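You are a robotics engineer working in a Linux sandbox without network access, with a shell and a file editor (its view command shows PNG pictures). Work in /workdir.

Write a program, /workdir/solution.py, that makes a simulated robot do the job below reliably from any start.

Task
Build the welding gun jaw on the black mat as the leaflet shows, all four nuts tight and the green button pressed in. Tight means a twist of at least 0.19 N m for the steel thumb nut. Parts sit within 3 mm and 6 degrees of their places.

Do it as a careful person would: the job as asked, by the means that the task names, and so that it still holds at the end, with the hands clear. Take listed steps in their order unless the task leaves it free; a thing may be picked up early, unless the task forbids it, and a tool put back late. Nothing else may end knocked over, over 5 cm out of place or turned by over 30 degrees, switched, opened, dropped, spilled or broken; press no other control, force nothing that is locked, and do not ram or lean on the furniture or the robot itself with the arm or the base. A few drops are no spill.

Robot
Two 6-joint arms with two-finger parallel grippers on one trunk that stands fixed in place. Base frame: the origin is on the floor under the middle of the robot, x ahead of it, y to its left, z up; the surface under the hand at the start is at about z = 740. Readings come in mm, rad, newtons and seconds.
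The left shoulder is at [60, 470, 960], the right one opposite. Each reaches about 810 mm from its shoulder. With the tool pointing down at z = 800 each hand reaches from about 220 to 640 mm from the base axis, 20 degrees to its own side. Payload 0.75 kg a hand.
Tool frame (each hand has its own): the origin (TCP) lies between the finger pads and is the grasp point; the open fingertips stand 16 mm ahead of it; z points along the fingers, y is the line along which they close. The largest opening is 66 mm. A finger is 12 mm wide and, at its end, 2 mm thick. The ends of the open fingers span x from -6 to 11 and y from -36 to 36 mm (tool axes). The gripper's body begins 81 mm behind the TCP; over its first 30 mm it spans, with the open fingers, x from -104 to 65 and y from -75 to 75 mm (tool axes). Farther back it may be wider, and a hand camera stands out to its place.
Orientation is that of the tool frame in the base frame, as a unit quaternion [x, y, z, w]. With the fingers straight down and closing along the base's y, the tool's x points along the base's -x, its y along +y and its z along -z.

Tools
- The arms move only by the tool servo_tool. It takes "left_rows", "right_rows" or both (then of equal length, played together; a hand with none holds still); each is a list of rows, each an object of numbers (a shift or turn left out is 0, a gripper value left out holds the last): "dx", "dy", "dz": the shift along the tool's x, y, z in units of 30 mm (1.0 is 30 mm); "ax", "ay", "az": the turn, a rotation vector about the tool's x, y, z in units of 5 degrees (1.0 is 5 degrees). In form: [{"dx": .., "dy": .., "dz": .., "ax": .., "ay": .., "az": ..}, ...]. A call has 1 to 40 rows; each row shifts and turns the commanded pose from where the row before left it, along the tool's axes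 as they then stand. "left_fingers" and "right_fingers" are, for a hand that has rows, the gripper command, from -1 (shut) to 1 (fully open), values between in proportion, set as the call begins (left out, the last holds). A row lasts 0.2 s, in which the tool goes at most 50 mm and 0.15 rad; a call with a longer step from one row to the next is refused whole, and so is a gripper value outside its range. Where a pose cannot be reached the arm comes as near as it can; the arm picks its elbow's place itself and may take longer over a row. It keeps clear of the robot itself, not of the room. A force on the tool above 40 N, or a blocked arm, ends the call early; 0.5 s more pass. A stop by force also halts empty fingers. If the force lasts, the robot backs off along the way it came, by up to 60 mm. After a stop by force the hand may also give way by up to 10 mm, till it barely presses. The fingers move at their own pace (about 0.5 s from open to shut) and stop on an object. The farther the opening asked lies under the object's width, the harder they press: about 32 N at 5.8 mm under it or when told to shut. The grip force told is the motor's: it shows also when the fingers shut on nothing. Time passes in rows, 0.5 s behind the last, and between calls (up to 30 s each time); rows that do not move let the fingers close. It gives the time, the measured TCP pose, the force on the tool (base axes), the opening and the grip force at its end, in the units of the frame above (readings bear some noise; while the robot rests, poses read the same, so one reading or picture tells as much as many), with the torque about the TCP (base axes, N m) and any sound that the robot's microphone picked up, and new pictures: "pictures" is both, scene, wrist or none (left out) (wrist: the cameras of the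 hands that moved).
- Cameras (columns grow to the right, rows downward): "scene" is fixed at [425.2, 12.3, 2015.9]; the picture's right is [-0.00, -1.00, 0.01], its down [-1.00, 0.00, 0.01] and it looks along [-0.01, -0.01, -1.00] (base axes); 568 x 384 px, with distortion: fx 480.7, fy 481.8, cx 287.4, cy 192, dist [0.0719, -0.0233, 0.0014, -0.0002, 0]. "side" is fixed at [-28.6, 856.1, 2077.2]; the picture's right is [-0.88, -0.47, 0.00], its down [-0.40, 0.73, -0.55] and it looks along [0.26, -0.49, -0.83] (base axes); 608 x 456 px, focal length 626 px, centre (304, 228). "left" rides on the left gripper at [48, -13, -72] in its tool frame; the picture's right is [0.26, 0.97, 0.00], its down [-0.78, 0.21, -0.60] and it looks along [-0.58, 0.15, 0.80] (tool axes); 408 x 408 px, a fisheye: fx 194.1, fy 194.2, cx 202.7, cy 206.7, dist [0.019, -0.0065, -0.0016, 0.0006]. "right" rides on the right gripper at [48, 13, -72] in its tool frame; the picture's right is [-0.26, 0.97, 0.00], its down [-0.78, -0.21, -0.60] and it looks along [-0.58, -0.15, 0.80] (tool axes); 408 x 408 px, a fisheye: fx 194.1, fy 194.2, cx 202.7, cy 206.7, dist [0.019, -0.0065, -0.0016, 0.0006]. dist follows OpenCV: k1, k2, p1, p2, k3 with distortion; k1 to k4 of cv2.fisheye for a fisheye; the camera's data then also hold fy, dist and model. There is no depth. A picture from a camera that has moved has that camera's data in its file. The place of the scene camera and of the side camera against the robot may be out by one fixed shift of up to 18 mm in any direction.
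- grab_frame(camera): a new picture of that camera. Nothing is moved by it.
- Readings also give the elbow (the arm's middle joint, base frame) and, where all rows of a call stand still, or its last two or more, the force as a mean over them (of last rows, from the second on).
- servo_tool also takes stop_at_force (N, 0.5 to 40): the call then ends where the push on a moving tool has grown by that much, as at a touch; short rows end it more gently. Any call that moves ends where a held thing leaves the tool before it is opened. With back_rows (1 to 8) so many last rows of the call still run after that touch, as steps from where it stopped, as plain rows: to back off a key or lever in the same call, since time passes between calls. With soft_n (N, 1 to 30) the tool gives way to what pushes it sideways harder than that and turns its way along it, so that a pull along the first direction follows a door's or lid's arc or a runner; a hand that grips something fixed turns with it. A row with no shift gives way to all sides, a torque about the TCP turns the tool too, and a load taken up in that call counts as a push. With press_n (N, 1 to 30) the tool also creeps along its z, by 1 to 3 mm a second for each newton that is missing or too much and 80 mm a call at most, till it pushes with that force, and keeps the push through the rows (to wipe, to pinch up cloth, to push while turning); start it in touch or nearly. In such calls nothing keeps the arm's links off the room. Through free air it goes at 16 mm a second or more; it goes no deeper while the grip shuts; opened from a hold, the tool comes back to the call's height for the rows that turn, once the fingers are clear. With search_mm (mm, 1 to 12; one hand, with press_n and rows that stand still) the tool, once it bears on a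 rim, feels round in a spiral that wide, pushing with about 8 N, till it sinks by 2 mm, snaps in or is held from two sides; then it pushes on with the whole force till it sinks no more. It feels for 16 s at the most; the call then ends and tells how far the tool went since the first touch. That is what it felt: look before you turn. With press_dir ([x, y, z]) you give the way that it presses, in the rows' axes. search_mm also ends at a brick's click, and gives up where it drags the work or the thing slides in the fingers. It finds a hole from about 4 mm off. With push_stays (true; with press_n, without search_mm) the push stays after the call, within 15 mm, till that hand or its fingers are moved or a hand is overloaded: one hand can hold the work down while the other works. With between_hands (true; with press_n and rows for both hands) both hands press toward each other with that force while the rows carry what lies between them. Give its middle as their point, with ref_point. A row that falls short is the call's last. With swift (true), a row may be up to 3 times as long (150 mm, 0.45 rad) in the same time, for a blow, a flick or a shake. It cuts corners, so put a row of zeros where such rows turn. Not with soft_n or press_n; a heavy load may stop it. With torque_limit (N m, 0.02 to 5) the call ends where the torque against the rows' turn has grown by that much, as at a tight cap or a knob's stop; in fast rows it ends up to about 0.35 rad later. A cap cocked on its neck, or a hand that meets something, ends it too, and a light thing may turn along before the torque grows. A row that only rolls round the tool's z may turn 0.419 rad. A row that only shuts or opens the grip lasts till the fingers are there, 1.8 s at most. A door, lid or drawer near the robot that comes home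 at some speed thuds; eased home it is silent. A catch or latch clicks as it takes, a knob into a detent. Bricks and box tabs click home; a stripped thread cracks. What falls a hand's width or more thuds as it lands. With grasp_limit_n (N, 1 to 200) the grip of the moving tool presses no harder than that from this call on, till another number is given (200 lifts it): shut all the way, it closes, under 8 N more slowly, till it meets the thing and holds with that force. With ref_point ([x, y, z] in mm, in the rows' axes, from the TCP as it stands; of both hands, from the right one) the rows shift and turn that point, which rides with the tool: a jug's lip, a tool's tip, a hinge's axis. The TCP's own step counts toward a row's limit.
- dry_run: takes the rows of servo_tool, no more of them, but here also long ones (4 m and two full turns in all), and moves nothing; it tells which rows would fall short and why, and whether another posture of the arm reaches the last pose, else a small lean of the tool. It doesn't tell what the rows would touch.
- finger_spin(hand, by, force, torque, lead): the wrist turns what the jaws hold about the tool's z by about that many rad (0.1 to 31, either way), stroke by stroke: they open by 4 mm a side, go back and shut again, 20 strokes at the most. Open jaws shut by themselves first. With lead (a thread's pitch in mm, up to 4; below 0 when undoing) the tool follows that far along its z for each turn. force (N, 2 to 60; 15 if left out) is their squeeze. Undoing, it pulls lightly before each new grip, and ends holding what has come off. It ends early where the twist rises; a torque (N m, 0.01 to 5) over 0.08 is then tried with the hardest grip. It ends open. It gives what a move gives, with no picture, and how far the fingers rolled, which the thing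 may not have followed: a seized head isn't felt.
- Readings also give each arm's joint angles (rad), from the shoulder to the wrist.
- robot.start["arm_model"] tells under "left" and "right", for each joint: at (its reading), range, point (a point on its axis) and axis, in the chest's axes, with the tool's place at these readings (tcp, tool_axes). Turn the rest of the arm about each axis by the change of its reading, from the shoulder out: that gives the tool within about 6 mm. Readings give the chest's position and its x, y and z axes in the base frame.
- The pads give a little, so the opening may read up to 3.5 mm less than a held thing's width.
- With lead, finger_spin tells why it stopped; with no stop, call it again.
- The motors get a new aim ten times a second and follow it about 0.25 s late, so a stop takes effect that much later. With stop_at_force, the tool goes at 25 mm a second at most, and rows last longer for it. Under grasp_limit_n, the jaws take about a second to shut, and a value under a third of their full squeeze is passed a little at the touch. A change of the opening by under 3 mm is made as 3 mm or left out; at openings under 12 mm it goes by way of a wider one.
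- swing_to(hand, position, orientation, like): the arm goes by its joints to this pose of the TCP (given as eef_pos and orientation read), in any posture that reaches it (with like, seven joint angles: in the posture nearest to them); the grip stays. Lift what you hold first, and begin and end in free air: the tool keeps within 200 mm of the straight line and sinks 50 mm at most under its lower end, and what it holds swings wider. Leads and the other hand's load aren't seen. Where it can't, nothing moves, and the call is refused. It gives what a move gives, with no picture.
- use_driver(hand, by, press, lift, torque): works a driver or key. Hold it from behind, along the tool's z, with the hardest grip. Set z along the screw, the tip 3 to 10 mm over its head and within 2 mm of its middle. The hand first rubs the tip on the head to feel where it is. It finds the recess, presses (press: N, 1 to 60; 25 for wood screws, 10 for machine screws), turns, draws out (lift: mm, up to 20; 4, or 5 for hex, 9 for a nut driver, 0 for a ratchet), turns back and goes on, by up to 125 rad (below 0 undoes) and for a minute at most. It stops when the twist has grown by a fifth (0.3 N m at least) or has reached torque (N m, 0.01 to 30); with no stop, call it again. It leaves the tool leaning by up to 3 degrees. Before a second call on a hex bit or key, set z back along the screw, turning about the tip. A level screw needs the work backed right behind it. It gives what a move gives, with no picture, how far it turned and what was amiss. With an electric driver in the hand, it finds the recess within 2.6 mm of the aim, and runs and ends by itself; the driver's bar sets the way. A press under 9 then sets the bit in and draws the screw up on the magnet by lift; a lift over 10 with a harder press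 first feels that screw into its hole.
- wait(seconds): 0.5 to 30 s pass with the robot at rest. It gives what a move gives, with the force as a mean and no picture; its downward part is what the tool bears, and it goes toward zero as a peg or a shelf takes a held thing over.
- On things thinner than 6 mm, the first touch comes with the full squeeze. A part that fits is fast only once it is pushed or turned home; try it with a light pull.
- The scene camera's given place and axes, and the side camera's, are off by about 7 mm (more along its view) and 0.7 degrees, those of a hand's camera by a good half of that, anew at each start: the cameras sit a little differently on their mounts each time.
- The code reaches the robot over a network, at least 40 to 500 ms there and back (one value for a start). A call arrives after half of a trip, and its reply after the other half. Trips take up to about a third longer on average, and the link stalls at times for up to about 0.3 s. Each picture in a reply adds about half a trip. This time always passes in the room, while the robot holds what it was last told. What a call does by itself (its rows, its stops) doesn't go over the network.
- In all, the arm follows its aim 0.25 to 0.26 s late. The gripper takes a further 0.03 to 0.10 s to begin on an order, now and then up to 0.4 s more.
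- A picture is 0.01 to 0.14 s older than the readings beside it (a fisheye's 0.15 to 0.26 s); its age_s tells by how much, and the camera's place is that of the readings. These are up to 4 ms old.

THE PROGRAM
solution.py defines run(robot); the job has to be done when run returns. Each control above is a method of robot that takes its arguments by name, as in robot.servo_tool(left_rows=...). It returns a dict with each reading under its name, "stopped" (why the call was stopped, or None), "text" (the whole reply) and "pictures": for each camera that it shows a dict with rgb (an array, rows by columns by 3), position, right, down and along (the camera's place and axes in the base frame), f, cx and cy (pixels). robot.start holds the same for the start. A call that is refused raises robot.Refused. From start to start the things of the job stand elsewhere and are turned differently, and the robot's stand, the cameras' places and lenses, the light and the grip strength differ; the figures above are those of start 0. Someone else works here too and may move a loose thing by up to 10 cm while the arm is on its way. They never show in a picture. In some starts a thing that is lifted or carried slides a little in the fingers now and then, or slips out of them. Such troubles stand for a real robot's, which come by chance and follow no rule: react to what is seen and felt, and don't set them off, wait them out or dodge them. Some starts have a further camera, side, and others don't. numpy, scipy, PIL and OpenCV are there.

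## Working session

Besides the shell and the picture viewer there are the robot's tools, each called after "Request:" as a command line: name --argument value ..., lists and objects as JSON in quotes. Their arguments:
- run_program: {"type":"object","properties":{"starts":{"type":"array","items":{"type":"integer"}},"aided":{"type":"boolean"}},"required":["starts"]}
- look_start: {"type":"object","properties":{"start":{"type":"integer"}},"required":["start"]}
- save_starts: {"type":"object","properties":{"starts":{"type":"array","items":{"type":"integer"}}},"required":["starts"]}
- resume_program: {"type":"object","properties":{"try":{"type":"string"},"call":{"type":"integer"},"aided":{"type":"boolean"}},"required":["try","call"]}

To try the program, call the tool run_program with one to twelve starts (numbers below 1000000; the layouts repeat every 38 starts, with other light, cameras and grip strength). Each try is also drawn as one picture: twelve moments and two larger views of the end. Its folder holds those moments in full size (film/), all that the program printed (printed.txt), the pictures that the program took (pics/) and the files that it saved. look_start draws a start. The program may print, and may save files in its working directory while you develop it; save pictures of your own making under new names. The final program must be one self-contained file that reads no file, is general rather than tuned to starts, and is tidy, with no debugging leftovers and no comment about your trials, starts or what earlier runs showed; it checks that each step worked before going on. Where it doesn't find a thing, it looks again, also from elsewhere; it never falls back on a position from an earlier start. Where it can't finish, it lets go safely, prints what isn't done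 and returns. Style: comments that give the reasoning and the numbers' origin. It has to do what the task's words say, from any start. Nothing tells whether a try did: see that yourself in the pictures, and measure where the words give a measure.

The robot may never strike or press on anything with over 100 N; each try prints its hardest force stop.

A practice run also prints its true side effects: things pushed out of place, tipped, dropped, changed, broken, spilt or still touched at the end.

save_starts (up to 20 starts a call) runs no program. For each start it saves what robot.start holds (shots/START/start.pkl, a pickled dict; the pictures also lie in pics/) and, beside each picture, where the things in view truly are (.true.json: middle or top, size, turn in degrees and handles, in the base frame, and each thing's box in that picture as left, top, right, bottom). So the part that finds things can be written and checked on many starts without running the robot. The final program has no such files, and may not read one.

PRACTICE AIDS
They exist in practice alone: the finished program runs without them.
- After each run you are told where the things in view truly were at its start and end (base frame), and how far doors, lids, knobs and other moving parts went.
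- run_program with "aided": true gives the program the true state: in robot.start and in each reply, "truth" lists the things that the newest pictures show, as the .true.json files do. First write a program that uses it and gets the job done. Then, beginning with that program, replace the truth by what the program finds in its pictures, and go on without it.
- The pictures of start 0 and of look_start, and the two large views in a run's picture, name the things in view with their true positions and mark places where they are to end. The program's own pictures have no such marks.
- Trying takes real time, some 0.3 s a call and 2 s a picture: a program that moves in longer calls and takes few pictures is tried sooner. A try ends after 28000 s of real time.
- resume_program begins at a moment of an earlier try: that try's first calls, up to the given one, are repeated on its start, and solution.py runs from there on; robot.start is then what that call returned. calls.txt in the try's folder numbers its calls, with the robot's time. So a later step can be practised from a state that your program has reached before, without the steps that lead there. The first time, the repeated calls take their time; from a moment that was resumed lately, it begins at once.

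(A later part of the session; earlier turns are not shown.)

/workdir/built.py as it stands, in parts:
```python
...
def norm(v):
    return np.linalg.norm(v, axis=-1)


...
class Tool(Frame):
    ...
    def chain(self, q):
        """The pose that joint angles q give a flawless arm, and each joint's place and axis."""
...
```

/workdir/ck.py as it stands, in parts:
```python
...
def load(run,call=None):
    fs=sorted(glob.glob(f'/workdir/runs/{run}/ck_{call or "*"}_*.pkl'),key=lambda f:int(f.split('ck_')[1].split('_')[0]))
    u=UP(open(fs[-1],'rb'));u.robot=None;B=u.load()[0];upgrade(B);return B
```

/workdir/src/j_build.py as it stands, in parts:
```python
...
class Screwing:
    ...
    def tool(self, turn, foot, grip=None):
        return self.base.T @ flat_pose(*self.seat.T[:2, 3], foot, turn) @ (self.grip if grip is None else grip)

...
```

```bash
cd /workdir; sed -n 290,540p src/g_finder.py
```

```text
            plate = self.put(BASE, T, rough)
            shares = [(self.fit([view], [plate]).share(), view) for view in self.facing(plate, views, 4)]
            self.forget(plate)
            if shares:
                tried.append((np.mean([share for share, _ in shares]), T, max(shares, key=lambda pair: pair[0])[1]))
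        share, T, view = max(tried, key=lambda entry: entry[0], default=(0, None, None))
        if share > 0.55:
            plate = self.put(BASE, T, rough)
            plate.prior = RESTING + spread((3.5, 3.5, 0.5), (0, 0, 2))
            self.steady(view)
            self.settle(self.facing(plate, [other for other in views if other.arm is view.arm], 4))
        return share > 0.55

    def overlap(self, kind, T, leave_out=()):
        """The share of a thing that would lie inside known things."""
        skin = kind.shape.skin[::1 + len(kind.shape.skin) // 300]
        points = apply(T, skin[:, :3] - 1.5 * skin[:, 3:])
        inside = np.zeros(len(points), bool)
        for thing in self.things:
            if thing not in leave_out and norm(thing.middle - apply(T, kind.shape.middle)) < thing.shape.radius + kind.shape.radius:
                inside |= thing.shape.sunk(apply(inverse(thing.T), points), 1)
        return inside.mean()

    def find_leaflet(self, relief):
        """The leaflet stands about a hand's width behind the mat, where the wood ends along a line of its width."""
        seen = relief.layer("seen", 0)
        wood = 2 * relief.layer("wood", 0) - seen / (seen + 0.1)  # 1 on wood, -1 off it, 0 where no picture shows
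        probes = np.add.outer(np.arange(-245, 246, 10), 1j * np.array([-12, -4, 4, 12])).ravel()
        signs = np.where((abs(probes.real) < 210) & (probes.imag > 0), -1, 1)
        behind = apply(self.one(BASE).T, (105, 225, 0))[:2]
        best = np.r_[behind, heading(self.one(BASE).T)][None]
        for width in (1, 0.2, 0.05):
            poses = best[np.arange(9000) % len(best)] + self.random.uniform(-width, width, (9000, 3)) * (70, 190, 0.4)
            cells = ((poses[:, :2] - relief.CORNER) @ (1, 1j) + np.exp(1j * poses[:, 2]) * probes[:, None]).T / Sheet.CELL
            scores = cv2.remap(wood, cells.imag.astype(np.float32), cells.real.astype(np.float32), cv2.INTER_LINEAR) @ signs
            best = poses[np.argsort(0.03 * norm(poses[:, :2] - behind) - scores)[:10]]
        self.put(LEAFLET, flat_pose(*best[0, :2], TABLE, best[0, 2]), RESTING).sure = False

    def find_large(self, kind, relief, views):
        """Looks for one more thing of a large kind."""
        guesses = [(merit, T) for R in kind.rests for level in ((0, 12) if kind is STRIP else (0,))
                   for merit, T in relief.search(kind, R, level, self.random, self.things, "wood" if kind is MAT else None)]
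        if kind is RACK:  # its strips hide most of it, but tell where it may be
            guesses += [(0.5, flat_pose(*apply(strip.T, (0, y, 0))[:2], TABLE, heading(strip.T)))
                        for strip in self.all(STRIP) for y in (-29, 29) if strip.middle[2] > TABLE + 12]
        vacant = lambda T: kind is MAT or self.overlap(kind, T) < 0.12 and all(
            norm((twin.middle - apply(T, kind.shape.middle))[:2]) > 20 for twin in self.all(kind))
        guesses = sorted((guess for guess in guesses if vacant(guess[1])), key=lambda guess: -guess[0])
        level = RESTING + spread((3.5, 3.5, 0), (0, 0, 2))
        tried = []
        for merit, T in guesses[:6]:
            if merit > max(0.05, 0.7 * guesses[0][0]):
                # First as lying level; only if that fits badly as leaning on something.
                for handicap, covariance in ((0, level), (0.06, self.LOOSE), (0.08, 9 * self.LOOSE))[:3 if kind in MOVABLE else 1]:
                    thing = self.put(kind, T, about_middle(kind, T, covariance))
                    match = self.fit(self.facing(thing, views, 4), [thing])
                    self.forget(thing)
                    found = nudged(T, match.steps.reshape(-1, 6).mean(0)) if match and handicap else T
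                    if match and vacant(found):
                        tried.append((match.share() + 0.6 * merit - handicap, match.share(), found, self.LOOSE if handicap else level))
                    if not match or match.share() > 0.75:
                        break
        _, share, T, covariance = max(tried, key=lambda entry: entry[0], default=(0, 0, None, None))
        if share < (0.3 if kind is RACK else 0.5):  # the rack is only kept clear of
            return None
        thing = self.put(kind, T, about_middle(kind, T, covariance))
        match = self.fit(self.facing(thing, views, 6), [thing])
        match.keep()
        thing.share, thing.sure = match.share(), kind is not RACK
        return thing

    def find_furniture(self):
        """Finds the large things in the first round of pictures, each find steadying the pictures for the next."""
        if not self.find_base(self.views):
            return False
        for kinds in ((MAT,), (TRAY, STRAIGHT, HOOKED), (TOP, STRIP, STRIP, CYLINDER), (TRAY, STRAIGHT, HOOKED, TOP, STRIP, CYLINDER, RACK)):
            if RACK in kinds:
                self.start_over()
            else:
                self.settle([view for view in self.views if TOP in kinds or view.arm.side == "left"])
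            steadied = {view.arm for view in self.views if view.used}
            views = [view for view in self.views if view.arm in steadied]
            relief = Relief(views)
            for kind in kinds:
                if self.lacking([kind]):
                    self.find_large(kind, relief, views)
        if self.lacking([MAT]):  # it lies under the plate, also where it doesn't show well
            self.put(MAT, self.one(BASE).T @ pose((124.5, 49.5, -2.2)), RESTING).sure = False
        self.find_leaflet(relief)
        self.bench = relief.bench()
        return True

    def supports(self, place, radius=9):
        """The heights above the bench of what a small thing at this place could stand on, or in."""
        around = np.vstack([place * (1, 1, 0), place * (1, 1, 0) + radius * circle(Z, 6)])
        heights = np.arange(62, -1, -0.5)
        column = (around[:, None] + (TABLE + heights[:, None]) * Z).reshape(-1, 3)
        solid = np.zeros(len(column), bool)
        levels = set()
        for thing in self.things:
            if thing.kind not in (LEAFLET, *SMALL) and norm((thing.middle - place)[:2]) < thing.shape.radius + radius:
                solid |= thing.shape.depth(apply(inverse(thing.T), column)) < 0
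                for x, y, z0, z1, _ in thing.shape.bores:
                    if norm((apply(thing.T, (x, y, z1)) - place)[:2]) < radius:
                        levels |= {thing.T[2, 3] - TABLE + z for z in (z0, z0 + 5)}
        solid[len(heights) - 1::len(heights)] = True
        levels |= set(heights[solid.reshape(len(around), -1).argmax(1)])
        levels = sorted(levels)
        return [level for k, level in enumerate(levels) if k == 0 or level - levels[k - 1] > 1.4]

    def oddities(self, relief, things):
        """Places (x, y, z) where all pictures show something that is not known, the clearest first."""
        for sheet in relief.sheets:
            sheet.mark_odd(things, self.bench)
        levels, layers = (8, 16, 26, 36), []
        for level in levels:
            seen = relief.gather([sheet.weight * (1 - sheet.blind) for sheet in relief.sheets], level)
            odd = relief.gather([sheet.weight * (1 - sheet.blind) * cv2.GaussianBlur(sheet.odd, (0, 0), 2) for sheet in relief.sheets], level)
            layers.append(odd / (seen + 0.35))
        best, level = np.max(layers, 0), np.argmax(layers, 0)
        inner = cv2.fillConvexPoly(np.zeros(relief.SIZE, np.uint8), relief.cells(self.bench), 1)
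        best *= cv2.erode(inner, np.ones((5, 5)))
        cells = np.argwhere((best >= cv2.dilate(best, np.ones((13, 13)))) & (best > 0.22))
        cells = cells[np.argsort(-best[tuple(cells.T)])[:40]]
        return [(best[tuple(cell)], np.r_[relief.places(cell), TABLE + levels[level[tuple(cell)]]]) for cell in cells]

    def guesses(self, glances, place, kinds, leaning):
        """(merit, kind, T) for each way in which a thing of these kinds could be at a place, best first.

        Those of the kinds in leaning may also lean on an edge or in a hole.
        """
        levels, found = self.supports(place), []
        for kind in kinds:
            steps = np.arange(-6, 7) * 1.5 if kind is not WHITE_WASHER else np.arange(-14, 15) * 2.0
            grid = np.array(list(itertools.product(steps, steps, np.array(levels) - levels[0])))
            if sum(np.maximum(glance.paint(kind.shape.paint[0])[36:-36, 36:-36], 0).sum() for glance in glances) < 6 * len(glances):
                continue
            leans = (32, 60, 120, 148)[:4 - 2 * kind.two_faced] if kind in leaning and len(levels) > 1 else ()
            for R in kind.rests + [rot(Y * lean * DEG) for lean in leans]:
                yaws = [0] if abs(R[2, 2]) > 0.99 else np.arange(0, 180 if kind.two_faced else 360, 30) * DEG
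                best = []
                for yaw in yaws:
                    T = kind.resting(rot(Z * yaw) @ R, *place[:2], TABLE + levels[0])
                    merits = sum(glance.merits(kind, T, grid) for glance in glances)
                    best.append((merits.max(), kind, shifted(T, grid[merits.argmax()])))
                found.append(max(best, key=lambda guess: guess[0]))
        return sorted(found, key=lambda guess: -guess[0])

    def identify(self, sheets, place, kinds, leaning=(NUT,)):
        """What is at a place: (merit per picture, share of its lines seen, kind, T) for the likeliest answers."""
        others = [(t.shape, t.T) for t in self.things if t.kind is not MAT]
        top = max((TABLE + level + 4 for level in self.supports(place) if level < 30), default=0)
        around = np.r_[place[:2], max(place[2], top)] + 8 * np.vstack([circle(Z, 4), Z])
        sheets = [(sheet.view.sees(around, others).mean() ** 2 / norm(place - sheet.eye), sheet) for sheet in sheets]
        sheets = [sheet for worth, sheet in sorted(sheets, key=lambda pair: -pair[0])[:4] if worth > 1 / 450]
        if not sheets:
            return []
        glances, answers = [Glance(sheet, place) for sheet in sheets], []
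        guesses = self.guesses(glances, place, kinds, leaning)
        for merit, kind, T in guesses[:5]:
            if merit > 0.5 * max(guesses[0][0], 0):
                upright = abs(T[2, 2]) > 0.99
                thing = self.put(kind, T, about_middle(kind, T, spread((1.2, 1.2, 1.5), (2, 2, 0) if upright else 9)))
                match = self.fit([sheet.view for sheet in sheets], [thing], least=3)
                self.forget(thing)
                if match:
                    T = nudged(T, match.steps.reshape(-1, 6).mean(0))
                    merit = sum(glance.merits(kind, T, np.zeros((1, 3)), others)[0] for glance in glances)
                    answers.append((merit / len(glances), match.share(), kind, T))
        return sorted(answers, key=lambda answer: -answer[0])

    def confirm(self, thing):
        """Decides afresh, from the present close pictures, whether a small part is at its place and how it lies.

        If another kind of part is there instead, that one is added.
        """
        others = [other for other in self.things if other is not thing]
        sheets = [Sheet(view) for view in self.views]
        for sheet in sheets:
            sheet.mark_odd(others, self.bench)
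        self.things.remove(thing)
        answers = self.identify(sheets, thing.middle, SMALL, SMALL)
        self.answers = answers
        # From this near, a true part shows about 0.8 of its lines, and a chance likeness under 0.5.
        # A hole in bare metal looks like a pin's head, and one part too many has to be very plain.
        least = lambda kind: 40 if not self.lacking([kind]) else 25 if kind in (PIN, NUT) else 12
        answers = [(merit, kind, T) for merit, share, kind, T in answers
                   if merit > least(kind) and share > (0.5 if merit > 45 else 0.6) and self.has_room(kind, T)]
        self.things.append(thing)
        if not answers:
            return False
        _, kind, T = next((answer for answer in answers if answer[1] is thing.kind and answer[0] > 0.75 * answers[0][0]), answers[0])
        found = thing if kind is thing.kind else self.put(kind, T, RESTING)
        # The bench's height is known better than a picture tells that of a part on it.
        above = apply(T, kind.shape.cloud)[:, 2].min() - TABLE
        on_bench = abs(above) < 2.5 and self.supports(apply(T, kind.shape.middle)) == [0]
        T = shifted(T, -above * on_bench * Z)
        found.reset(T, about_middle(kind, T, spread((1, 1, 0.3 if on_bench else 1), (1, 1, 0) if abs(T[2, 2]) > 0.99 else 4)))
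        if found is not thing:
            self.things.remove(thing)
        if match := self.fit(self.views, [found], least=3):
            match.keep()
        if found is not thing:
            self.things.append(thing)
        found.doubtful = False
        return found is thing

    def has_room(self, kind, T):
        """Whether a small part could be at T among the known things."""
        middle = apply(T, kind.shape.middle)
        return self.overlap(kind, T) < 0.3 and all(norm(thing.middle - middle) > 11 for thing in self.all(*SMALL) if not thing.built)

    def lacking(self, kinds):
        return [kind for kind in kinds for _ in range(kind.count - len(self.all(kind)))]

    def find_small(self, relief):
        """Adds the small parts that are lacking and show in a relief."""
        odd = self.oddities(relief, self.things)
        lacking = set(self.lacking(SMALL))
        tries = [(place, lacking) for _, place in odd]
        # Washers hardly stand out of the tray, but its stands are made for them.
        tries += [(apply(tray.T, (x, y, 29)), lacking & {WHITE_WASHER, BROWN_WASHER}) for tray in self.all(TRAY) for x, y, _ in TRAY_STANDS]
        answers = [(*answer, k) for k, (place, kinds) in enumerate(tries) for answer in self.identify(relief.sheets, place, kinds)]
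        self.answers, explained = answers, set()
        for merit, share, kind, T, k in sorted(answers, key=lambda answer: -answer[0]):
            doubtful = merit < 25 or share < 0.65
            ruled_out = doubtful and any(norm(place - apply(T, kind.shape.middle)) < 14 for place in self.vacant)
            if merit > 4 and share > 0.3 and self.lacking([kind]) and k not in explained and not ruled_out and self.has_room(kind, T):
                thing = self.put(kind, T, about_middle(kind, T, spread(1, (1.5, 1.5, 0) if abs(T[2, 2]) > 0.99 else 5)))
                thing.merit, thing.share, thing.sure, thing.doubtful = merit, share, False, doubtful
                explained.add(k)
        self.unknown = self.unexplained([place for _, place in odd] + self.unknown)

    def unexplained(self, places):
        """Those of places that no small part, close look or earlier one of them accounts for."""
        accounted = [(thing.middle, thing.shape.radius + 4) for thing in self.all(*SMALL) if not thing.doubtful] + [(place, 14) for place in self.vacant]
        left = []
        for place in places:
            if all(norm((place - other)[:2]) > radius for other, radius in accounted):
                left.append(place)
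                accounted.append((place, 14))
        return left


def about_middle(kind, T, covariance):
    """The covariance of a pose whose turns are about the thing's middle, not its origin."""
    M = carry(-T[:3, :3] @ kind.shape.middle)
    return M @ covariance @ M.T
```

```bash
cd /workdir; cat dv.py x4.py ck.py sim.py t33.py ed.py lg.sh mk.py
```

```text
# dev harness: logs, overlays, checkpoints for resume
import pickle,time,os,re,sys,traceback,glob,copyreg
np.set_printoptions(precision=2,suppress=True,linewidth=170)
KINDS={k.name:k for k in list(globals().values()) if isinstance(k,Kind)}
class Dev:
    calls=0;n=0;B=None;log=None;t=0
def say(*a):
    if Dev.log is None: Dev.log=open('log.txt','w')
    print(f'[{Dev.calls} {Dev.t:.0f}s]',*a,file=Dev.log,flush=True)
def extra(r): return ' | '.join(l for l in r['text'].split('\n') if not re.match(r'(left|right|chest|time)[_ :]',l))
def d6(v): return np.r_[v[:3],v[3:]/DEG]
class Counted:
    def __init__(s,r): s.r=r;s.start=r.start;s.Refused=r.Refused
    def __getattr__(s,n):
        def f(**k):
            if n!='dry_run': Dev.calls+=1
            r=getattr(s.r,n)(**k);Dev.t=r.get('time',Dev.t)
            if extra(r) and not re.match('stops so far: [0-9]+$',extra(r)) or r.get('stopped'): say('   REPLY',n,r.get('stopped'),extra(r)[:400])
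            return r
        return f
class PK(pickle.Pickler):
    def persistent_id(s,o):
        if isinstance(o,Kind) and o.name in KINDS: return('k',o.name)
        if isinstance(o,Shape):
            for k in KINDS.values():
                if k.shape is o: return('s',k.name)
        if isinstance(o,Counted): return('r',0)
        if isinstance(o,type) and globals().get(o.__name__) is o and o.__module__==Kind.__module__: return('c',o.__name__)
        if o is Tool.Errors: return('e',0)
class UP(pickle.Unpickler):
    def persistent_load(s,p):
        return {'k':lambda:KINDS[p[1]],'s':lambda:KINDS[p[1]].shape,'r':lambda:s.robot,'c':lambda:globals()[p[1]],'e':lambda:Tool.Errors}[p[0]]()
def checkpoint(B,tag=''):
    for a in B.arms: a.reply={k:v for k,v in a.reply.items() if k!='pictures'}
    B.scene.answers=None
    PK(open(f'ck_{Dev.calls}_{Dev.t:.1f}.pkl','wb')).dump((B,Dev.calls,[[round(x,3) for x in B.last['%s_joint angles'%h]] for h in('left','right')] if hasattr(B,'last') else None));tag and say('CHECKPOINT',tag)
def restore(robot):
    t=robot.start['time']
    if t<1: return None
    fs=sorted(glob.glob(f'/workdir/runs/*/ck_*_{t:.1f}.pkl'),key=os.path.getmtime)
    if not fs:
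        fs=sorted(glob.glob(f'/workdir/runs/*/ck_*.pkl'),key=lambda f:abs(float(f[:-4].split('_')[-1])-t))[:6]
    best=None
    for f in fs:
        u=UP(open(f,'rb'));u.robot=robot;B,c,_=u.load();e=sum(abs(a.angles(robot.start)-a.q).sum() for a in B.arms)
        if best is None or e<=best[0]: best=(e,B,c,f)
    e,B,Dev.calls,f=best;say('restored',f,e)
    upgrade(B)
    for a in B.arms: a.read(robot.start)
    return B
def overlay(S,v,tag=''):
    im=cv2.resize(v.rgb,None,fx=2,fy=2,interpolation=cv2.INTER_CUBIC)
    for _,t,L in S.sightings(v,S.things,least=1):
        for p in v.pixels(L['points'])[::2]: cv2.circle(im,tuple(np.round(((p+.5)*2-.5)*4).astype(int)),3,(0,255,0) if t is v.arm.held else (255,0,255),-1,cv2.LINE_AA,2)
    cv2.imwrite(f'o{Dev.n:03d}.jpg',im[...,::-1],[cv2.IMWRITE_JPEG_QUALITY,80]);Dev.n+=1
def spy(cls,name,after=None,before=None):
    f=getattr(cls,name)
    def g(self,*a,**k):
        if before: before(self,*a,**k)
        t=time.process_time();r=f(self,*a,**k)
        if after: after(self,r,time.process_time()-t,*a,**k)
        return r
    setattr(cls,name,g)
def _look(s,v,dt,arm,unsure=None):
    m=v.steadied;say(f'   o{Dev.n} {arm.side[0]}',m and f'{m.share():.2f} s{m.surprise():.1f} n{len(m.sightings)}',f'F{arm.force} w{arm.width:.1f} z{arm.T[2,3]:.0f}',f'cpu{dt:.1f}');overlay(s.scene,v)
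spy(Hands,'look',_look)
spy(Hands,'track',lambda s,r,dt,t,*a:(r<.7) and say(f'   track {t.kind.name} {r:.2f}'))
def _plan(s,r,dt,goals,between=(),grips=None,arms=None,grace=0):
    if not r: return say(f'  plan NONE cpu{dt:.1f}')
    f=lambda e:f"tilt {np.arccos(-e['tool'][2,2])/DEG:.0f} q6 {r['arm'].tool.solve(e['tool'])[5]/DEG:.0f} open {e['opening']:.0f} rise {e['rise']:.1f} {[b.kind.name for b in e['blockers']] or ''}" if e else ''
    say(f"  plan {r['arm'].side} g{grace} cost {r['cost']:.2f} {f(r['start'])} -> {'GOAL' if r['stop'] in goals else 'spot'} {r['stop'].T[:3,3].round()} {f(r['end'])} cpu{dt:.1f}")
spy(Planner,'plan',_plan)
spy(Finder,'confirm',lambda s,r,dt,t:say('  confirm',t.kind.name,r,t.middle.round(),[(k.name.split()[1],round(float(m)),round(float(sh),2),round(np.arccos(T[2,2])/DEG)) for m,sh,k,T in s.answers],f'cpu{dt:.1f}'))
spy(Hands,'take_hold',lambda s,r,dt,a,t:say(f'  hold w{a.width:.1f} mid',apply(t.local,t.shape.middle)))
def _follow(s,r,dt,path,*a,**k):
    if len(path) and s.aim is not None: Dev.moves.append(dict(side=s.side,path=np.array(path),q=s.q,cmd=s.tool.solve(s.aim),lean=s.lean.copy(),f=s.force,free=k.get('free',True),held=s.held and s.held.kind.name,call=Dev.calls,learned=s.learned+s.droop))
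Dev.moves=[]
spy(Arm,'follow',_follow)
spy(Hands,'search',lambda s,r,dt,*a:say('  found',[t.middle.round() for t in s.scene.all(a[0])]),lambda s,k,near=None:say('  SEARCH',k.name,near))
def _take(s,v,dt,arm,pic):
    if Dev.survey is not None: Dev.survey.append((arm.side,dict({k:x for k,x in arm.reply.items() if k!='truth'},pictures={arm.side:pic})))
Dev.survey=None
spy(Scene,'take',_take)
def _surveyed(B,r,dt):
    pickle.dump(dict(start={k:v for k,v in B.arms[0].robot.start.items()},log=Dev.survey),open('survey.pkl','wb'));Dev.survey=None
spy(Builder,'survey',_surveyed,lambda B:setattr(Dev,'survey',[]))
def _cf(s,t):
    Dev.cf+=1
    if Dev.cf<12: s.answers=None;PK(open(f'cf_{Dev.calls}.pkl','wb')).dump((s,t))
Dev.cf=0
spy(Finder,'confirm',None,_cf)
def start(robot):
    robot=Counted(robot);Dev.B=B=restore(robot) or Builder(robot);return B
def run(robot):
    try: main(robot)
    except Exception: say(traceback.format_exc());print(traceback.format_exc()[-200:]);Dev.B and checkpoint(Dev.B,'fail')
    pickle.dump(Dev.moves,open('moves.pkl','wb'))
def truths(B,arm=None,names=None):
    out=[]
    for a in [B.busy or B.arms[0]]:
        for t in a.reply.get('truth') or []:
            if isinstance(t,dict) and norm((np.array(t['centre'])-B.base.middle)[:2])<170 and t not in out: out.append(t)
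    for t in out:
        if names is None or names in t['name']: say('    TRUE',t['name'],apply(inverse(B.base.T),t['centre']).round(1),'yaw',t['yaw'],'tilt',t['tilt'],'foot/top',np.array(t['foot_top_z'])-742.3)

def upgrade(B):
    for a in B.arms: a.tool.__dict__.setdefault('payload',0.);a.__dict__.setdefault('held_width',a.width);a.__dict__.setdefault('calibrated',True)
    B.scene.__dict__.setdefault('vacant',[]);[t.__dict__.setdefault('doubtful',False) for t in B.scene.things];B.__dict__.setdefault('lost',[]);B.__dict__.setdefault('found_at',flat_pose(125,50,2.6,np.pi));B.__dict__.setdefault('upset',False)
    for old,new in zip(B.seats,leaflet_steps()):
        keep=dict(thing=old.thing,done=getattr(old,'done',old.thing is not None),place=getattr(old,'place',old.T),twist=getattr(old,'twist',0));old.__dict__.clear();old.__dict__.update(new.__dict__);old.__dict__.update(keep)
    B.seats[7].on=B.seats[6];B.seats[8].on=B.seats[5]
def _check(s,r,dt,seat):
    t=seat.thing;say('  RESULT',apply(t.local,t.shape.middle)-apply(seat.place,t.shape.middle),'z',t.local[2,3].round(1),'tilt',(np.arccos(min(1,abs(t.local[2,2])))/DEG).round(1),'base',s.base.T[:2,3],round(heading(s.base.T)/DEG,1))
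    truths(s,names=seat.kind.name.split()[-1] if seat.kind not in(STRAIGHT,HOOKED) else seat.kind.name.split()[0])
spy(Builder,'check',_check)
def _tr(self,*a): say('  TROUBLE',*a);Exception.__init__(self,*a)
Trouble.__init__=_tr
def _work(s,seat):
    if Dev.seat is not seat or seat.thing and seat.home: checkpoint(s);say('SEAT',s.seats.index(seat),seat.kind.name)
    Dev.seat=seat
Dev.seat=None
spy(Builder,'work_at',None,_work)
spy(Builder,'slide',lambda s,r,dt,h,g,w:say('  slide',r,d6(gap(s.base.T,s.scene.one(MAT).T@g))),lambda s,h,g,w:(checkpoint(s),say('SLIDE',d6(gap(s.base.T,s.scene.one(MAT).T@g)))))
spy(Builder,'workplace',lambda s,r,dt:say('  workplace',r is not None and d6(gap(s.base.T,r)),f'cpu{dt:.1f}'))
spy(Builder,'survey',lambda B,r,dt:say([(t.kind.name.split()[-1],t.middle.round().astype(int).tolist()) for t in B.scene.things],'LACK',[k.name for k in B.scene.lacking(MOVABLE)]))
spy(Fitting,'look',lambda s,r,dt,*a:say(f'     gate {s.gate} h {s.height:.1f} miss',d6(s.miss)[[0,1,3,4,5]]))
spy(Fitting,'wobble',None,lambda s,h:say('     wobble'))
def allnuts(B,arm):
    out={}
    for t in arm.reply.get('truth') or []:
        if 'nut' in t['name'] and t['centre'][2]>780:
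            p=apply(inverse(B.base.T),t['centre']);out[min(STUDS,key=lambda k:norm(p[:2]-STUDS[k]))]=(int(t['yaw']),int(t['foot_top_z'][0]))
        if 'handle' in t['name']: out['top']=(int(t['yaw']),t['tilt'],t['foot_top_z'])
    return dict(sorted(out.items())) or ''
spy(Screwing,'longest_stroke',lambda s,r,dt:say('  stroke',r[0].side,'lean',round(np.arcsin(r[1][0,2])/DEG),'arc',round((r[2][0]-r[2][-1])/DEG),f'cpu{dt:.1f}'))
spy(Screwing,'take_up',lambda s,r,dt,b:say(f'   foot {s.foot:.1f} miss',gap(s.tool(b[-1],s.foot),s.arm.T)[:3].round(1),'base',s.base.T[:2,3].round(1),round(heading(s.base.T)/DEG,1)))
spy(Screwing,'stroke',lambda s,r,dt,t,l:say(f'   made {(r[0][0]-r[0][-1])/DEG:.0f} M{r[1]:.2f} F{s.arm.force} w{s.arm.width}',s.arm.reply[s.arm.side+'_grip_force']))
spy(Screwing,'tighten',lambda s,r,dt:say(f'  TIGHT {r:.2f} foot {s.foot-s.seat.home:.1f}'))
spy(Screwing,'look',lambda s,r,dt:allnuts(s.builder,s.arm) and say('    TRUE',allnuts(s.builder,s.arm)))
def main(robot):
    B=start(robot);t=time.process_time()
    try: B.build()
    except Trouble as e: B.upset=True;say('GAVE UP',e);print('gave up',e);checkpoint(B,'fail')
    B.lost=[];B.leave();say('DONE',B.undone(),'cpu',time.process_time()-t);print('end',round(Dev.t),B.undone()[:3],[round(s.twist,2) for s in B.seats[15:19]])
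"""from ck import * ; B=load('013_start20',call) : offline access to a checkpoint with the present sources"""
import glob,os
os.environ.setdefault('OPENBLAS_NUM_THREADS','1')
exec(compile(''.join(open(f).read() for f in sorted(glob.glob('/workdir/src/*.py')))+open('/workdir/dv.py').read(),'all','exec'))
import sys as _s;Dev.log=_s.stdout
import vis
def load(run,call=None):
    fs=sorted(glob.glob(f'/workdir/runs/{run}/ck_{call or "*"}_*.pkl'),key=lambda f:int(f.split('ck_')[1].split('_')[0]))
    u=UP(open(fs[-1],'rb'));u.robot=None;B=u.load()[0];upgrade(B);return B
"""offline planning test on the true layouts: python3 sim.py seed layouts.."""
from dev import *
import tab,built
exec(open('aid.py').read())
F=Fake(0)
NAME={BUSH:'brass pivot bush',SLEEVE:'white insulating sleeve',SPACER:'black spacer',PIN:'steel link pin',BUTTON:'green trigger button'}
def make(s,seed):
    rng=np.random.default_rng(seed*100+s);B=Builder(F);S=B.scene;T=tab.truth(s);from_truth(S,T)
    base=B.base.T;x0=base[0,3]-205;y0=base[1,3]
    S.bench=np.array([(max(x0,165),y0-700,740),(x0+640,y0-700,740),(x0+640,y0+560,740),(max(x0,165),y0+560,740)],float)
    S.put(LEAFLET,shifted(base@flat_pose(105,240,0),-2.2*Z),RESTING)
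    st=S.all(STRIP)
    if len(st)==2: S.put(RACK,flat_pose(*(st[0].middle+st[1].middle)[:2]/2,740,heading(st[0].T)),RESTING)
    for t in T:
        if t['tilt']:
            k={v:k for k,v in NAME.items()}.get(t['name']) or {'small air cylinder':CYLINDER,'brown insulating strip':STRIP}[t['name']]
            R=rot(Z*(rng.uniform(0,6.3) if k.profile else t['yaw']*DEG))@(rot(Y*t['tilt']*DEG) if k.profile else np.eye(3))
            S.put(k,k.resting(R,*t['centre'][:2],max(t['foot_top_z'][0],740)),RESTING)
    for k in S.lacking(MOVABLE):
        while 1:
            p=np.array([rng.uniform(x0+20,x0+430),rng.uniform(y0-130,y0+400),740]);G=Ground(S.things)
            pts=p+np.vstack([[0,0,0],13*circle(Z,8)]);h=G.under(pts,0)
            if h.max()-h.min()<1 and h.max()<760 and abs(h.max()-742)>1 and abs(h.max()-750)>1.5 and norm(p[:2]-(60,470))<760: break
        R=k.rests[rng.choice(len(k.rests),p=[.7,.1,.2])] if k is NUT else np.eye(3)
        S.put(k,k.resting(rot(Z*rng.uniform(0,6.3))@R,*p[:2],h.max()),RESTING)
    for t in S.all(*MOVABLE): t.local=shifted(t.local,rng.normal(size=3)*(1,1,.5))
    return B,rng
def play(s,seed,verbose=False):
    B,rng=make(s,seed);S=B.scene;out=[];t0=time.time()
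    for i,seat in enumerate(B.seats):
        if seat.kind is STRAIGHT:
            p=B.workplace()
            if p is not None:
                d=gap(B.base.T,p);ok=Planner(S,B.arms,B.seats[4].thing).plan([Stop(STRIP,p@B.seats[4].thing.local,10,80)])
                out.append(f"slide{d[0]:.0f},{d[1]:.0f},{d[5]/DEG:.0f}{'' if ok else ' **NOSLIDE**'}");home=B.base.T;B.base.local=p
        notes=[]
        for n in range(8):
            thing=min((t for t in S.all(seat.kind) if not t.built),key=lambda t:norm(t.middle-B.base.middle));st=seat
            try:
                while 1:
                    leg,h=B.next_leg(thing,st)
                    if not h: break
                    thing,st=h,None
            except Trouble as e:
                notes.append(f'**NONE {thing.kind.name} {thing.middle.round().astype(int).tolist()} y{heading(thing.T)/DEG:.0f} t{np.arccos(thing.T[2,2])/DEG:.0f}**')
                if verbose: return B,thing,st
                if st is None: S.forget(thing);S.put(thing.kind,thing.kind.resting(np.eye(3),400,650+0*n,740),RESTING);continue
                leg=None;break
            tl=lambda e:np.arccos(-e['tool'][2,2])/DEG
            if leg['stop'].fussy:
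                if tl(leg['end'])>32 or leg['stop'].grace: notes.append(f"{leg['arm'].side[0]}{tl(leg['end']):.0f}"+(f"g{leg['stop'].grace}" if leg['stop'].grace else ''))
                break
            notes.append(('via' if st else 'clear '+thing.kind.name.split()[1])+(f"g{leg['stop'].grace}" if leg['stop'].grace else ''))
            thing.local=shifted(leg['end']['part'],rng.normal(size=3)*(3,3,.5))
        else: notes.append('**ENDLESS**');thing=min((t for t in S.all(seat.kind) if not t.built),key=lambda t:norm(t.middle-B.base.middle))
        seat.place=seat.tipped@seat.T;thing.reset(seat.place,RESTING,B.base);thing.built=True;seat.thing=thing
        if seat.kind is TOP:
            for o in B.seats[5:9]: o.thing.local=o.T
        if seat.kind is NUT:
            try:
                sc=Screwing(B,seat);arc=(sc.turns[0]-sc.turns[-1])/DEG
                if arc<120: notes.append(f'arc{arc:.0f}')
            except Trouble: notes.append('**NOTURN**')
            thing.local=shifted(thing.local,-8*Z)
        if notes: out.append(f"{i}{seat.kind.name.split()[1][:3]}:"+','.join(notes))
    if any(o.startswith('slide') for o in out) and not Planner(S,B.arms,S.one(TOP)).plan([Stop(TOP,home@S.one(TOP).local,10,80)]): out.append('**NOBACK**')
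    print(s,B.base.T[:2,3].round().astype(int),' '.join(out),f'{time.time()-t0:.0f}s',flush=True)
if __name__=='__main__':
    for s in map(int,sys.argv[2:]): play(s,int(sys.argv[1]))
from sim import *
def why(B,thing,seat):
    P=Planner(B.scene,B.arms,thing);G=P.grips(thing.kind)
    print('WHY',thing.kind.name,thing.middle.round(),'tilt',round(np.arccos(thing.T[2,2])/DEG),'yaw',round(heading(thing.T)/DEG),'base',B.base.T[:2,3].round())
    for name,st in (('start',Stop(thing.kind,thing.T)),)+((('goal',B.seat_stop(seat)),) if seat else ()):
        st.rate(B.arms,G,3)
        print(' ',name,'finite by arm',np.isfinite(st.best).sum(1),'of',len(G['T']))
        for a in range(2):
            rows=[]
            for g,k in np.random.default_rng(0).permutation(np.argwhere(np.isfinite(st.costs[a])))[:600]:
                    pts,w=P.fixed.wants(B.arms[a],st.tools[g,k],(G['width'][g],G['width'][g]+7))
                    rows.append((round(float(w.max()),1),round(np.arccos(-st.tools[g,k,2,2])/DEG),pts[w.argmax()].round().astype(int).tolist()))
            if rows: print('    ',a,sorted(rows)[:3])
        if not np.isfinite(st.best).any():
            for a in B.arms:
                sl=a.tool.slack(st.tools)-9*(st.tools[...,2,2]>-np.cos(62*DEG));g,k=np.unravel_index(sl.argmax(),sl.shape);print('     best slack',round(sl.max()/DEG,1),(a.tool.solve(st.tools[g,k])/DEG).round())
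if __name__=='__main__':
  for s in map(int,sys.argv[2:]):
    r=play(s,int(sys.argv[1]),True)
    if r: print(s,end=' ');why(*r)
def sub(p,a,b,n=1):
    p=p if '/' in p or p.endswith('.py') else __import__('glob').glob(f'/workdir/src/{p}_*.py')[0]
    s=open(p).read();assert s.count(a)>=1,(p,a);assert n==0 or s.count(a)==1,('many',p,a);open(p,'w').write(s.replace(a,b))
def between(p,a,b,new):
    p=p if '/' in p or p.endswith('.py') else __import__('glob').glob(f'/workdir/src/{p}_*.py')[0]
    s=open(p).read();i=s.index(a);j=s.index(b,i) if b else len(s);open(p,'w').write(s[:i]+new+s[j:])
#!/bin/bash
# lg.sh run [tail] [all]
f=$( [ -d runs/$1 ] && echo runs/$1 || ls -d runs/$1*|head -1)/log.txt
if [ -z "$3" ]; then grep -v '^\[[0-9]* [0-9]*s\]    o' $f | grep -v '^    \|~~~' | cut -c1-190 | tail -${2:-60}; else cut -c1-190 $f | tail -$2; fi
"""python3 mk.py exp_file  -> solution.py = src/* + exp_file"""
import glob,sys,runpy
src=''.join(open(f).read() for f in sorted(glob.glob('/workdir/src/*.py')))
for f in sys.argv[1:]: src+='\n\n'+open(f).read()
open('/workdir/solution.py','w').write(src)
runpy.run_path('/workdir/solution.py')['run'];print('built')
```

```bash
cd /workdir; cat t43.py | head -50; cat > t44.py <<'E'
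from ck import *
import pickle
B=load('040_start14')
for run in ('040_start2','040_start8','040_start14','040_start20','040_start22','040_start30'):
    try: M=pickle.load(open(f'runs/{run}/moves.pkl','rb'))
    except Exception as e: print(run,e);continue
    e=[(norm(B.arms[0].tool.chain(m['q'])[0][:3,3]-B.arms[0].tool.chain(m['path'][-1])[0][:3,3]),m['free'],m['call'],m['held']) for m in M]
    for fr in (True,False):
        v=np.array([x[0] for x in e if x[1]==fr]);print(run,fr,len(v),np.percentile(v,[50,90,99]).round(1),[(round(x[0]),x[2],x[3]) for x in e if x[1]==fr and x[0]>8][:12])
E
python3 t44.py
```

```text
from ck import *
from scipy.optimize import least_squares
B=load('040_start20',167);arms={a.side:a for a in B.arms}
S=pickle.load(open('guard_s.pkl','rb'))
T=np.array([s[1] for s in S]);hit=np.array([s[2] for s in S]);sg=np.array([1 if s[0]=='left' else -1 for s in S])
T[hit,2,3]-=2
def sdbox(p,lo,hi):
    d=np.maximum(np.array(lo)-p,p-np.array(hi));return norm(np.maximum(d,0))+np.minimum(d.max(-1),0)
def boxpts(x0,x1,y,z0,z1,n=(3,7,2)):
    return np.array(list(itertools.product(np.linspace(x0,x1,n[0]),np.linspace(-y,y,n[1]),np.linspace(z0,z1,n[2]))))
names='X1 Z1 X2 W2 Z2 R rx0 rx1 ry rz mx my mz cx cy cz cr fy fx0 fx1 Z0'.split()
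p0=np.array([168,834,168,175,850,80,-23,23,75,-81,-108,24,-78,55,13,-85,22,60,-22,20,770.])
def dist(p,parts=False):
    X1,Z1,X2,W2,Z2,R,rx0,rx1,ry,rz,mx,my,mz,cx,cy,cz,cr,fy,fx0,fx1,Z0=p
    groups=[boxpts(rx0,rx1,ry,rz-30,rz),boxpts(mx,-23,my,mz-60,mz,(4,3,2)),np.array([[cx,-cy,cz]]),np.vstack([boxpts(fx0*s-1.5*(1-s),fx1*s+8*(1-s),35+(fy-35)*s,17.8-58*s,17.8-58*s,(2,2,1)) for s in np.linspace(0,1,5)]+[boxpts(fx0,fx1,fy,-75,-50,(2,2,3))])]
    out=[]
    for k,g in enumerate(groups):
        g=np.repeat(g[None],len(T),0);g[:,:,1]*=sg[:,None]
        P=np.einsum('nij,nkj->nki',T[:,:3,:3],g)+T[:,None,:3,3];P[...,1]=abs(P[...,1])
        d=np.stack([sdbox(P,(-300,-700,Z0),(X1,700,Z1)),sdbox(P,(-300,470-W2,Z0),(X2,470+W2,Z2)),norm(P[...,:2]-(60,470))-R],-1).min(1)
        out.append(d-(cr if k==2 else 0))
    out=np.concatenate(out,1)
    return out if parts else out.min(1)
res=lambda p:np.r_[np.where(hit,dist(p),np.minimum(dist(p),0)),0.03*(p-p0)]
best=None
for i in range(6):
    r=least_squares(res,p0+np.random.default_rng(i).normal(size=len(p0))*8*(i>0),loss='soft_l1',f_scale=2,diff_step=1e-3,max_nfev=40)
    if best is None or r.cost<best.cost: best=r
    print(round(r.cost))
print(dict(zip(names,best.x.round().astype(int).tolist())))
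d=dist(best.x);print(np.percentile(d[hit],[0,5,25,50,75,95,100]),np.percentile(d[~hit],[0,2,5,10]))
print(np.bincount(dist(best.x,True)[hit].argmin(1),minlength=12).reshape(4,3))
for i in np.argsort(-d*hit)[:8]: print(S[i][0],T[i,:3,3].round(),'z',T[i,:3,2].round(2),'x',T[i,:3,0].round(2),d[i].round())
040_start2 True 459 [1.5 3.6 9.4] [(12, 874, None), (12, 880, None), (11, 886, None), (12, 905, None), (12, 911, None)]
040_start2 False 318 [ 1.3  5.6 10.4] [(12, 290, 'straight arm'), (10, 589, 'thumb nut'), (9, 590, 'thumb nut'), (10, 592, 'thumb nut'), (10, 593, 'thumb nut'), (10, 595, 'thumb nut'), (9, 596, 'thumb nut'), (11, 598, 'thumb nut'), (10, 599, 'thumb nut'), (9, 601, 'thumb nut'), (9, 602, 'thumb nut'), (10, 604, 'thumb nut')]
040_start8 True 736 [1.5 2.8 4.4] [(8, 796, None)]
040_start8 False 20 [1.3 3.  3.4] []
040_start14 True 201 [ 1.8  3.6 21.9] [(33, 345, 'handle plate'), (26, 346, 'handle plate'), (22, 349, 'handle plate'), (18, 352, 'handle plate'), (14, 355, 'handle plate'), (10, 358, 'handle plate')]
040_start14 False 131 [ 1.8  9.3 27. ] [(20, 321, 'handle plate'), (30, 347, 'handle plate'), (27, 348, 'handle plate'), (27, 350, 'handle plate'), (24, 351, 'handle plate'), (21, 353, 'handle plate'), (19, 354, 'handle plate'), (18, 356, 'handle plate'), (16, 357, 'handle plate'), (14, 359, 'handle plate'), (12, 360, 'handle plate'), (11, 362, 'handle plate')]
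040_start20 True 111 [ 2.1 36.6 49.1] [(21, 180, None), (20, 181, None), (19, 182, None), (25, 190, None), (24, 191, None), (23, 192, None), (33, 200, None), (31, 201, None), (29, 202, None), (36, 210, None), (37, 211, None), (37, 212, None)]
040_start20 False 77 [ 2.6 53.3 63.4] [(10, 136, 'hooked arm'), (22, 173, None), (22, 174, None), (21, 179, None), (29, 183, None), (28, 184, None), (25, 189, None), (36, 193, None), (36, 194, None), (33, 199, None), (45, 203, None), (44, 204, None)]
040_start22 True 1203 [1.7 3.1 4.9] [(14, 640, None), (14, 759, None), (8, 1063, None), (9, 1299, None)]
040_start22 False 125 [ 1.9  5.6 19. ] [(22, 46, 'brass bush'), (23, 48, 'brass bush'), (8, 155, 'hooked arm'), (9, 235, 'black spacer')]
040_start30 True 360 [ 1.8  5.6 13.2] [(9, 231, 'white washer'), (8, 661, None), (13, 683, None), (14, 689, None), (13, 695, None), (12, 696, None), (13, 697, None), (13, 698, None), (14, 713, None), (9, 714, None), (10, 715, None), (16, 731, None)]
040_start30 False 483 [1.7 5.4 9.9] [(12, 174, 'straight arm'), (9, 675, None), (11, 712, None), (12, 748, None), (10, 749, None), (10, 751, None), (9, 755, None), (10, 756, None), (10, 776, None), (9, 839, None), (9, 841, None), (12, 883, None)]
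```

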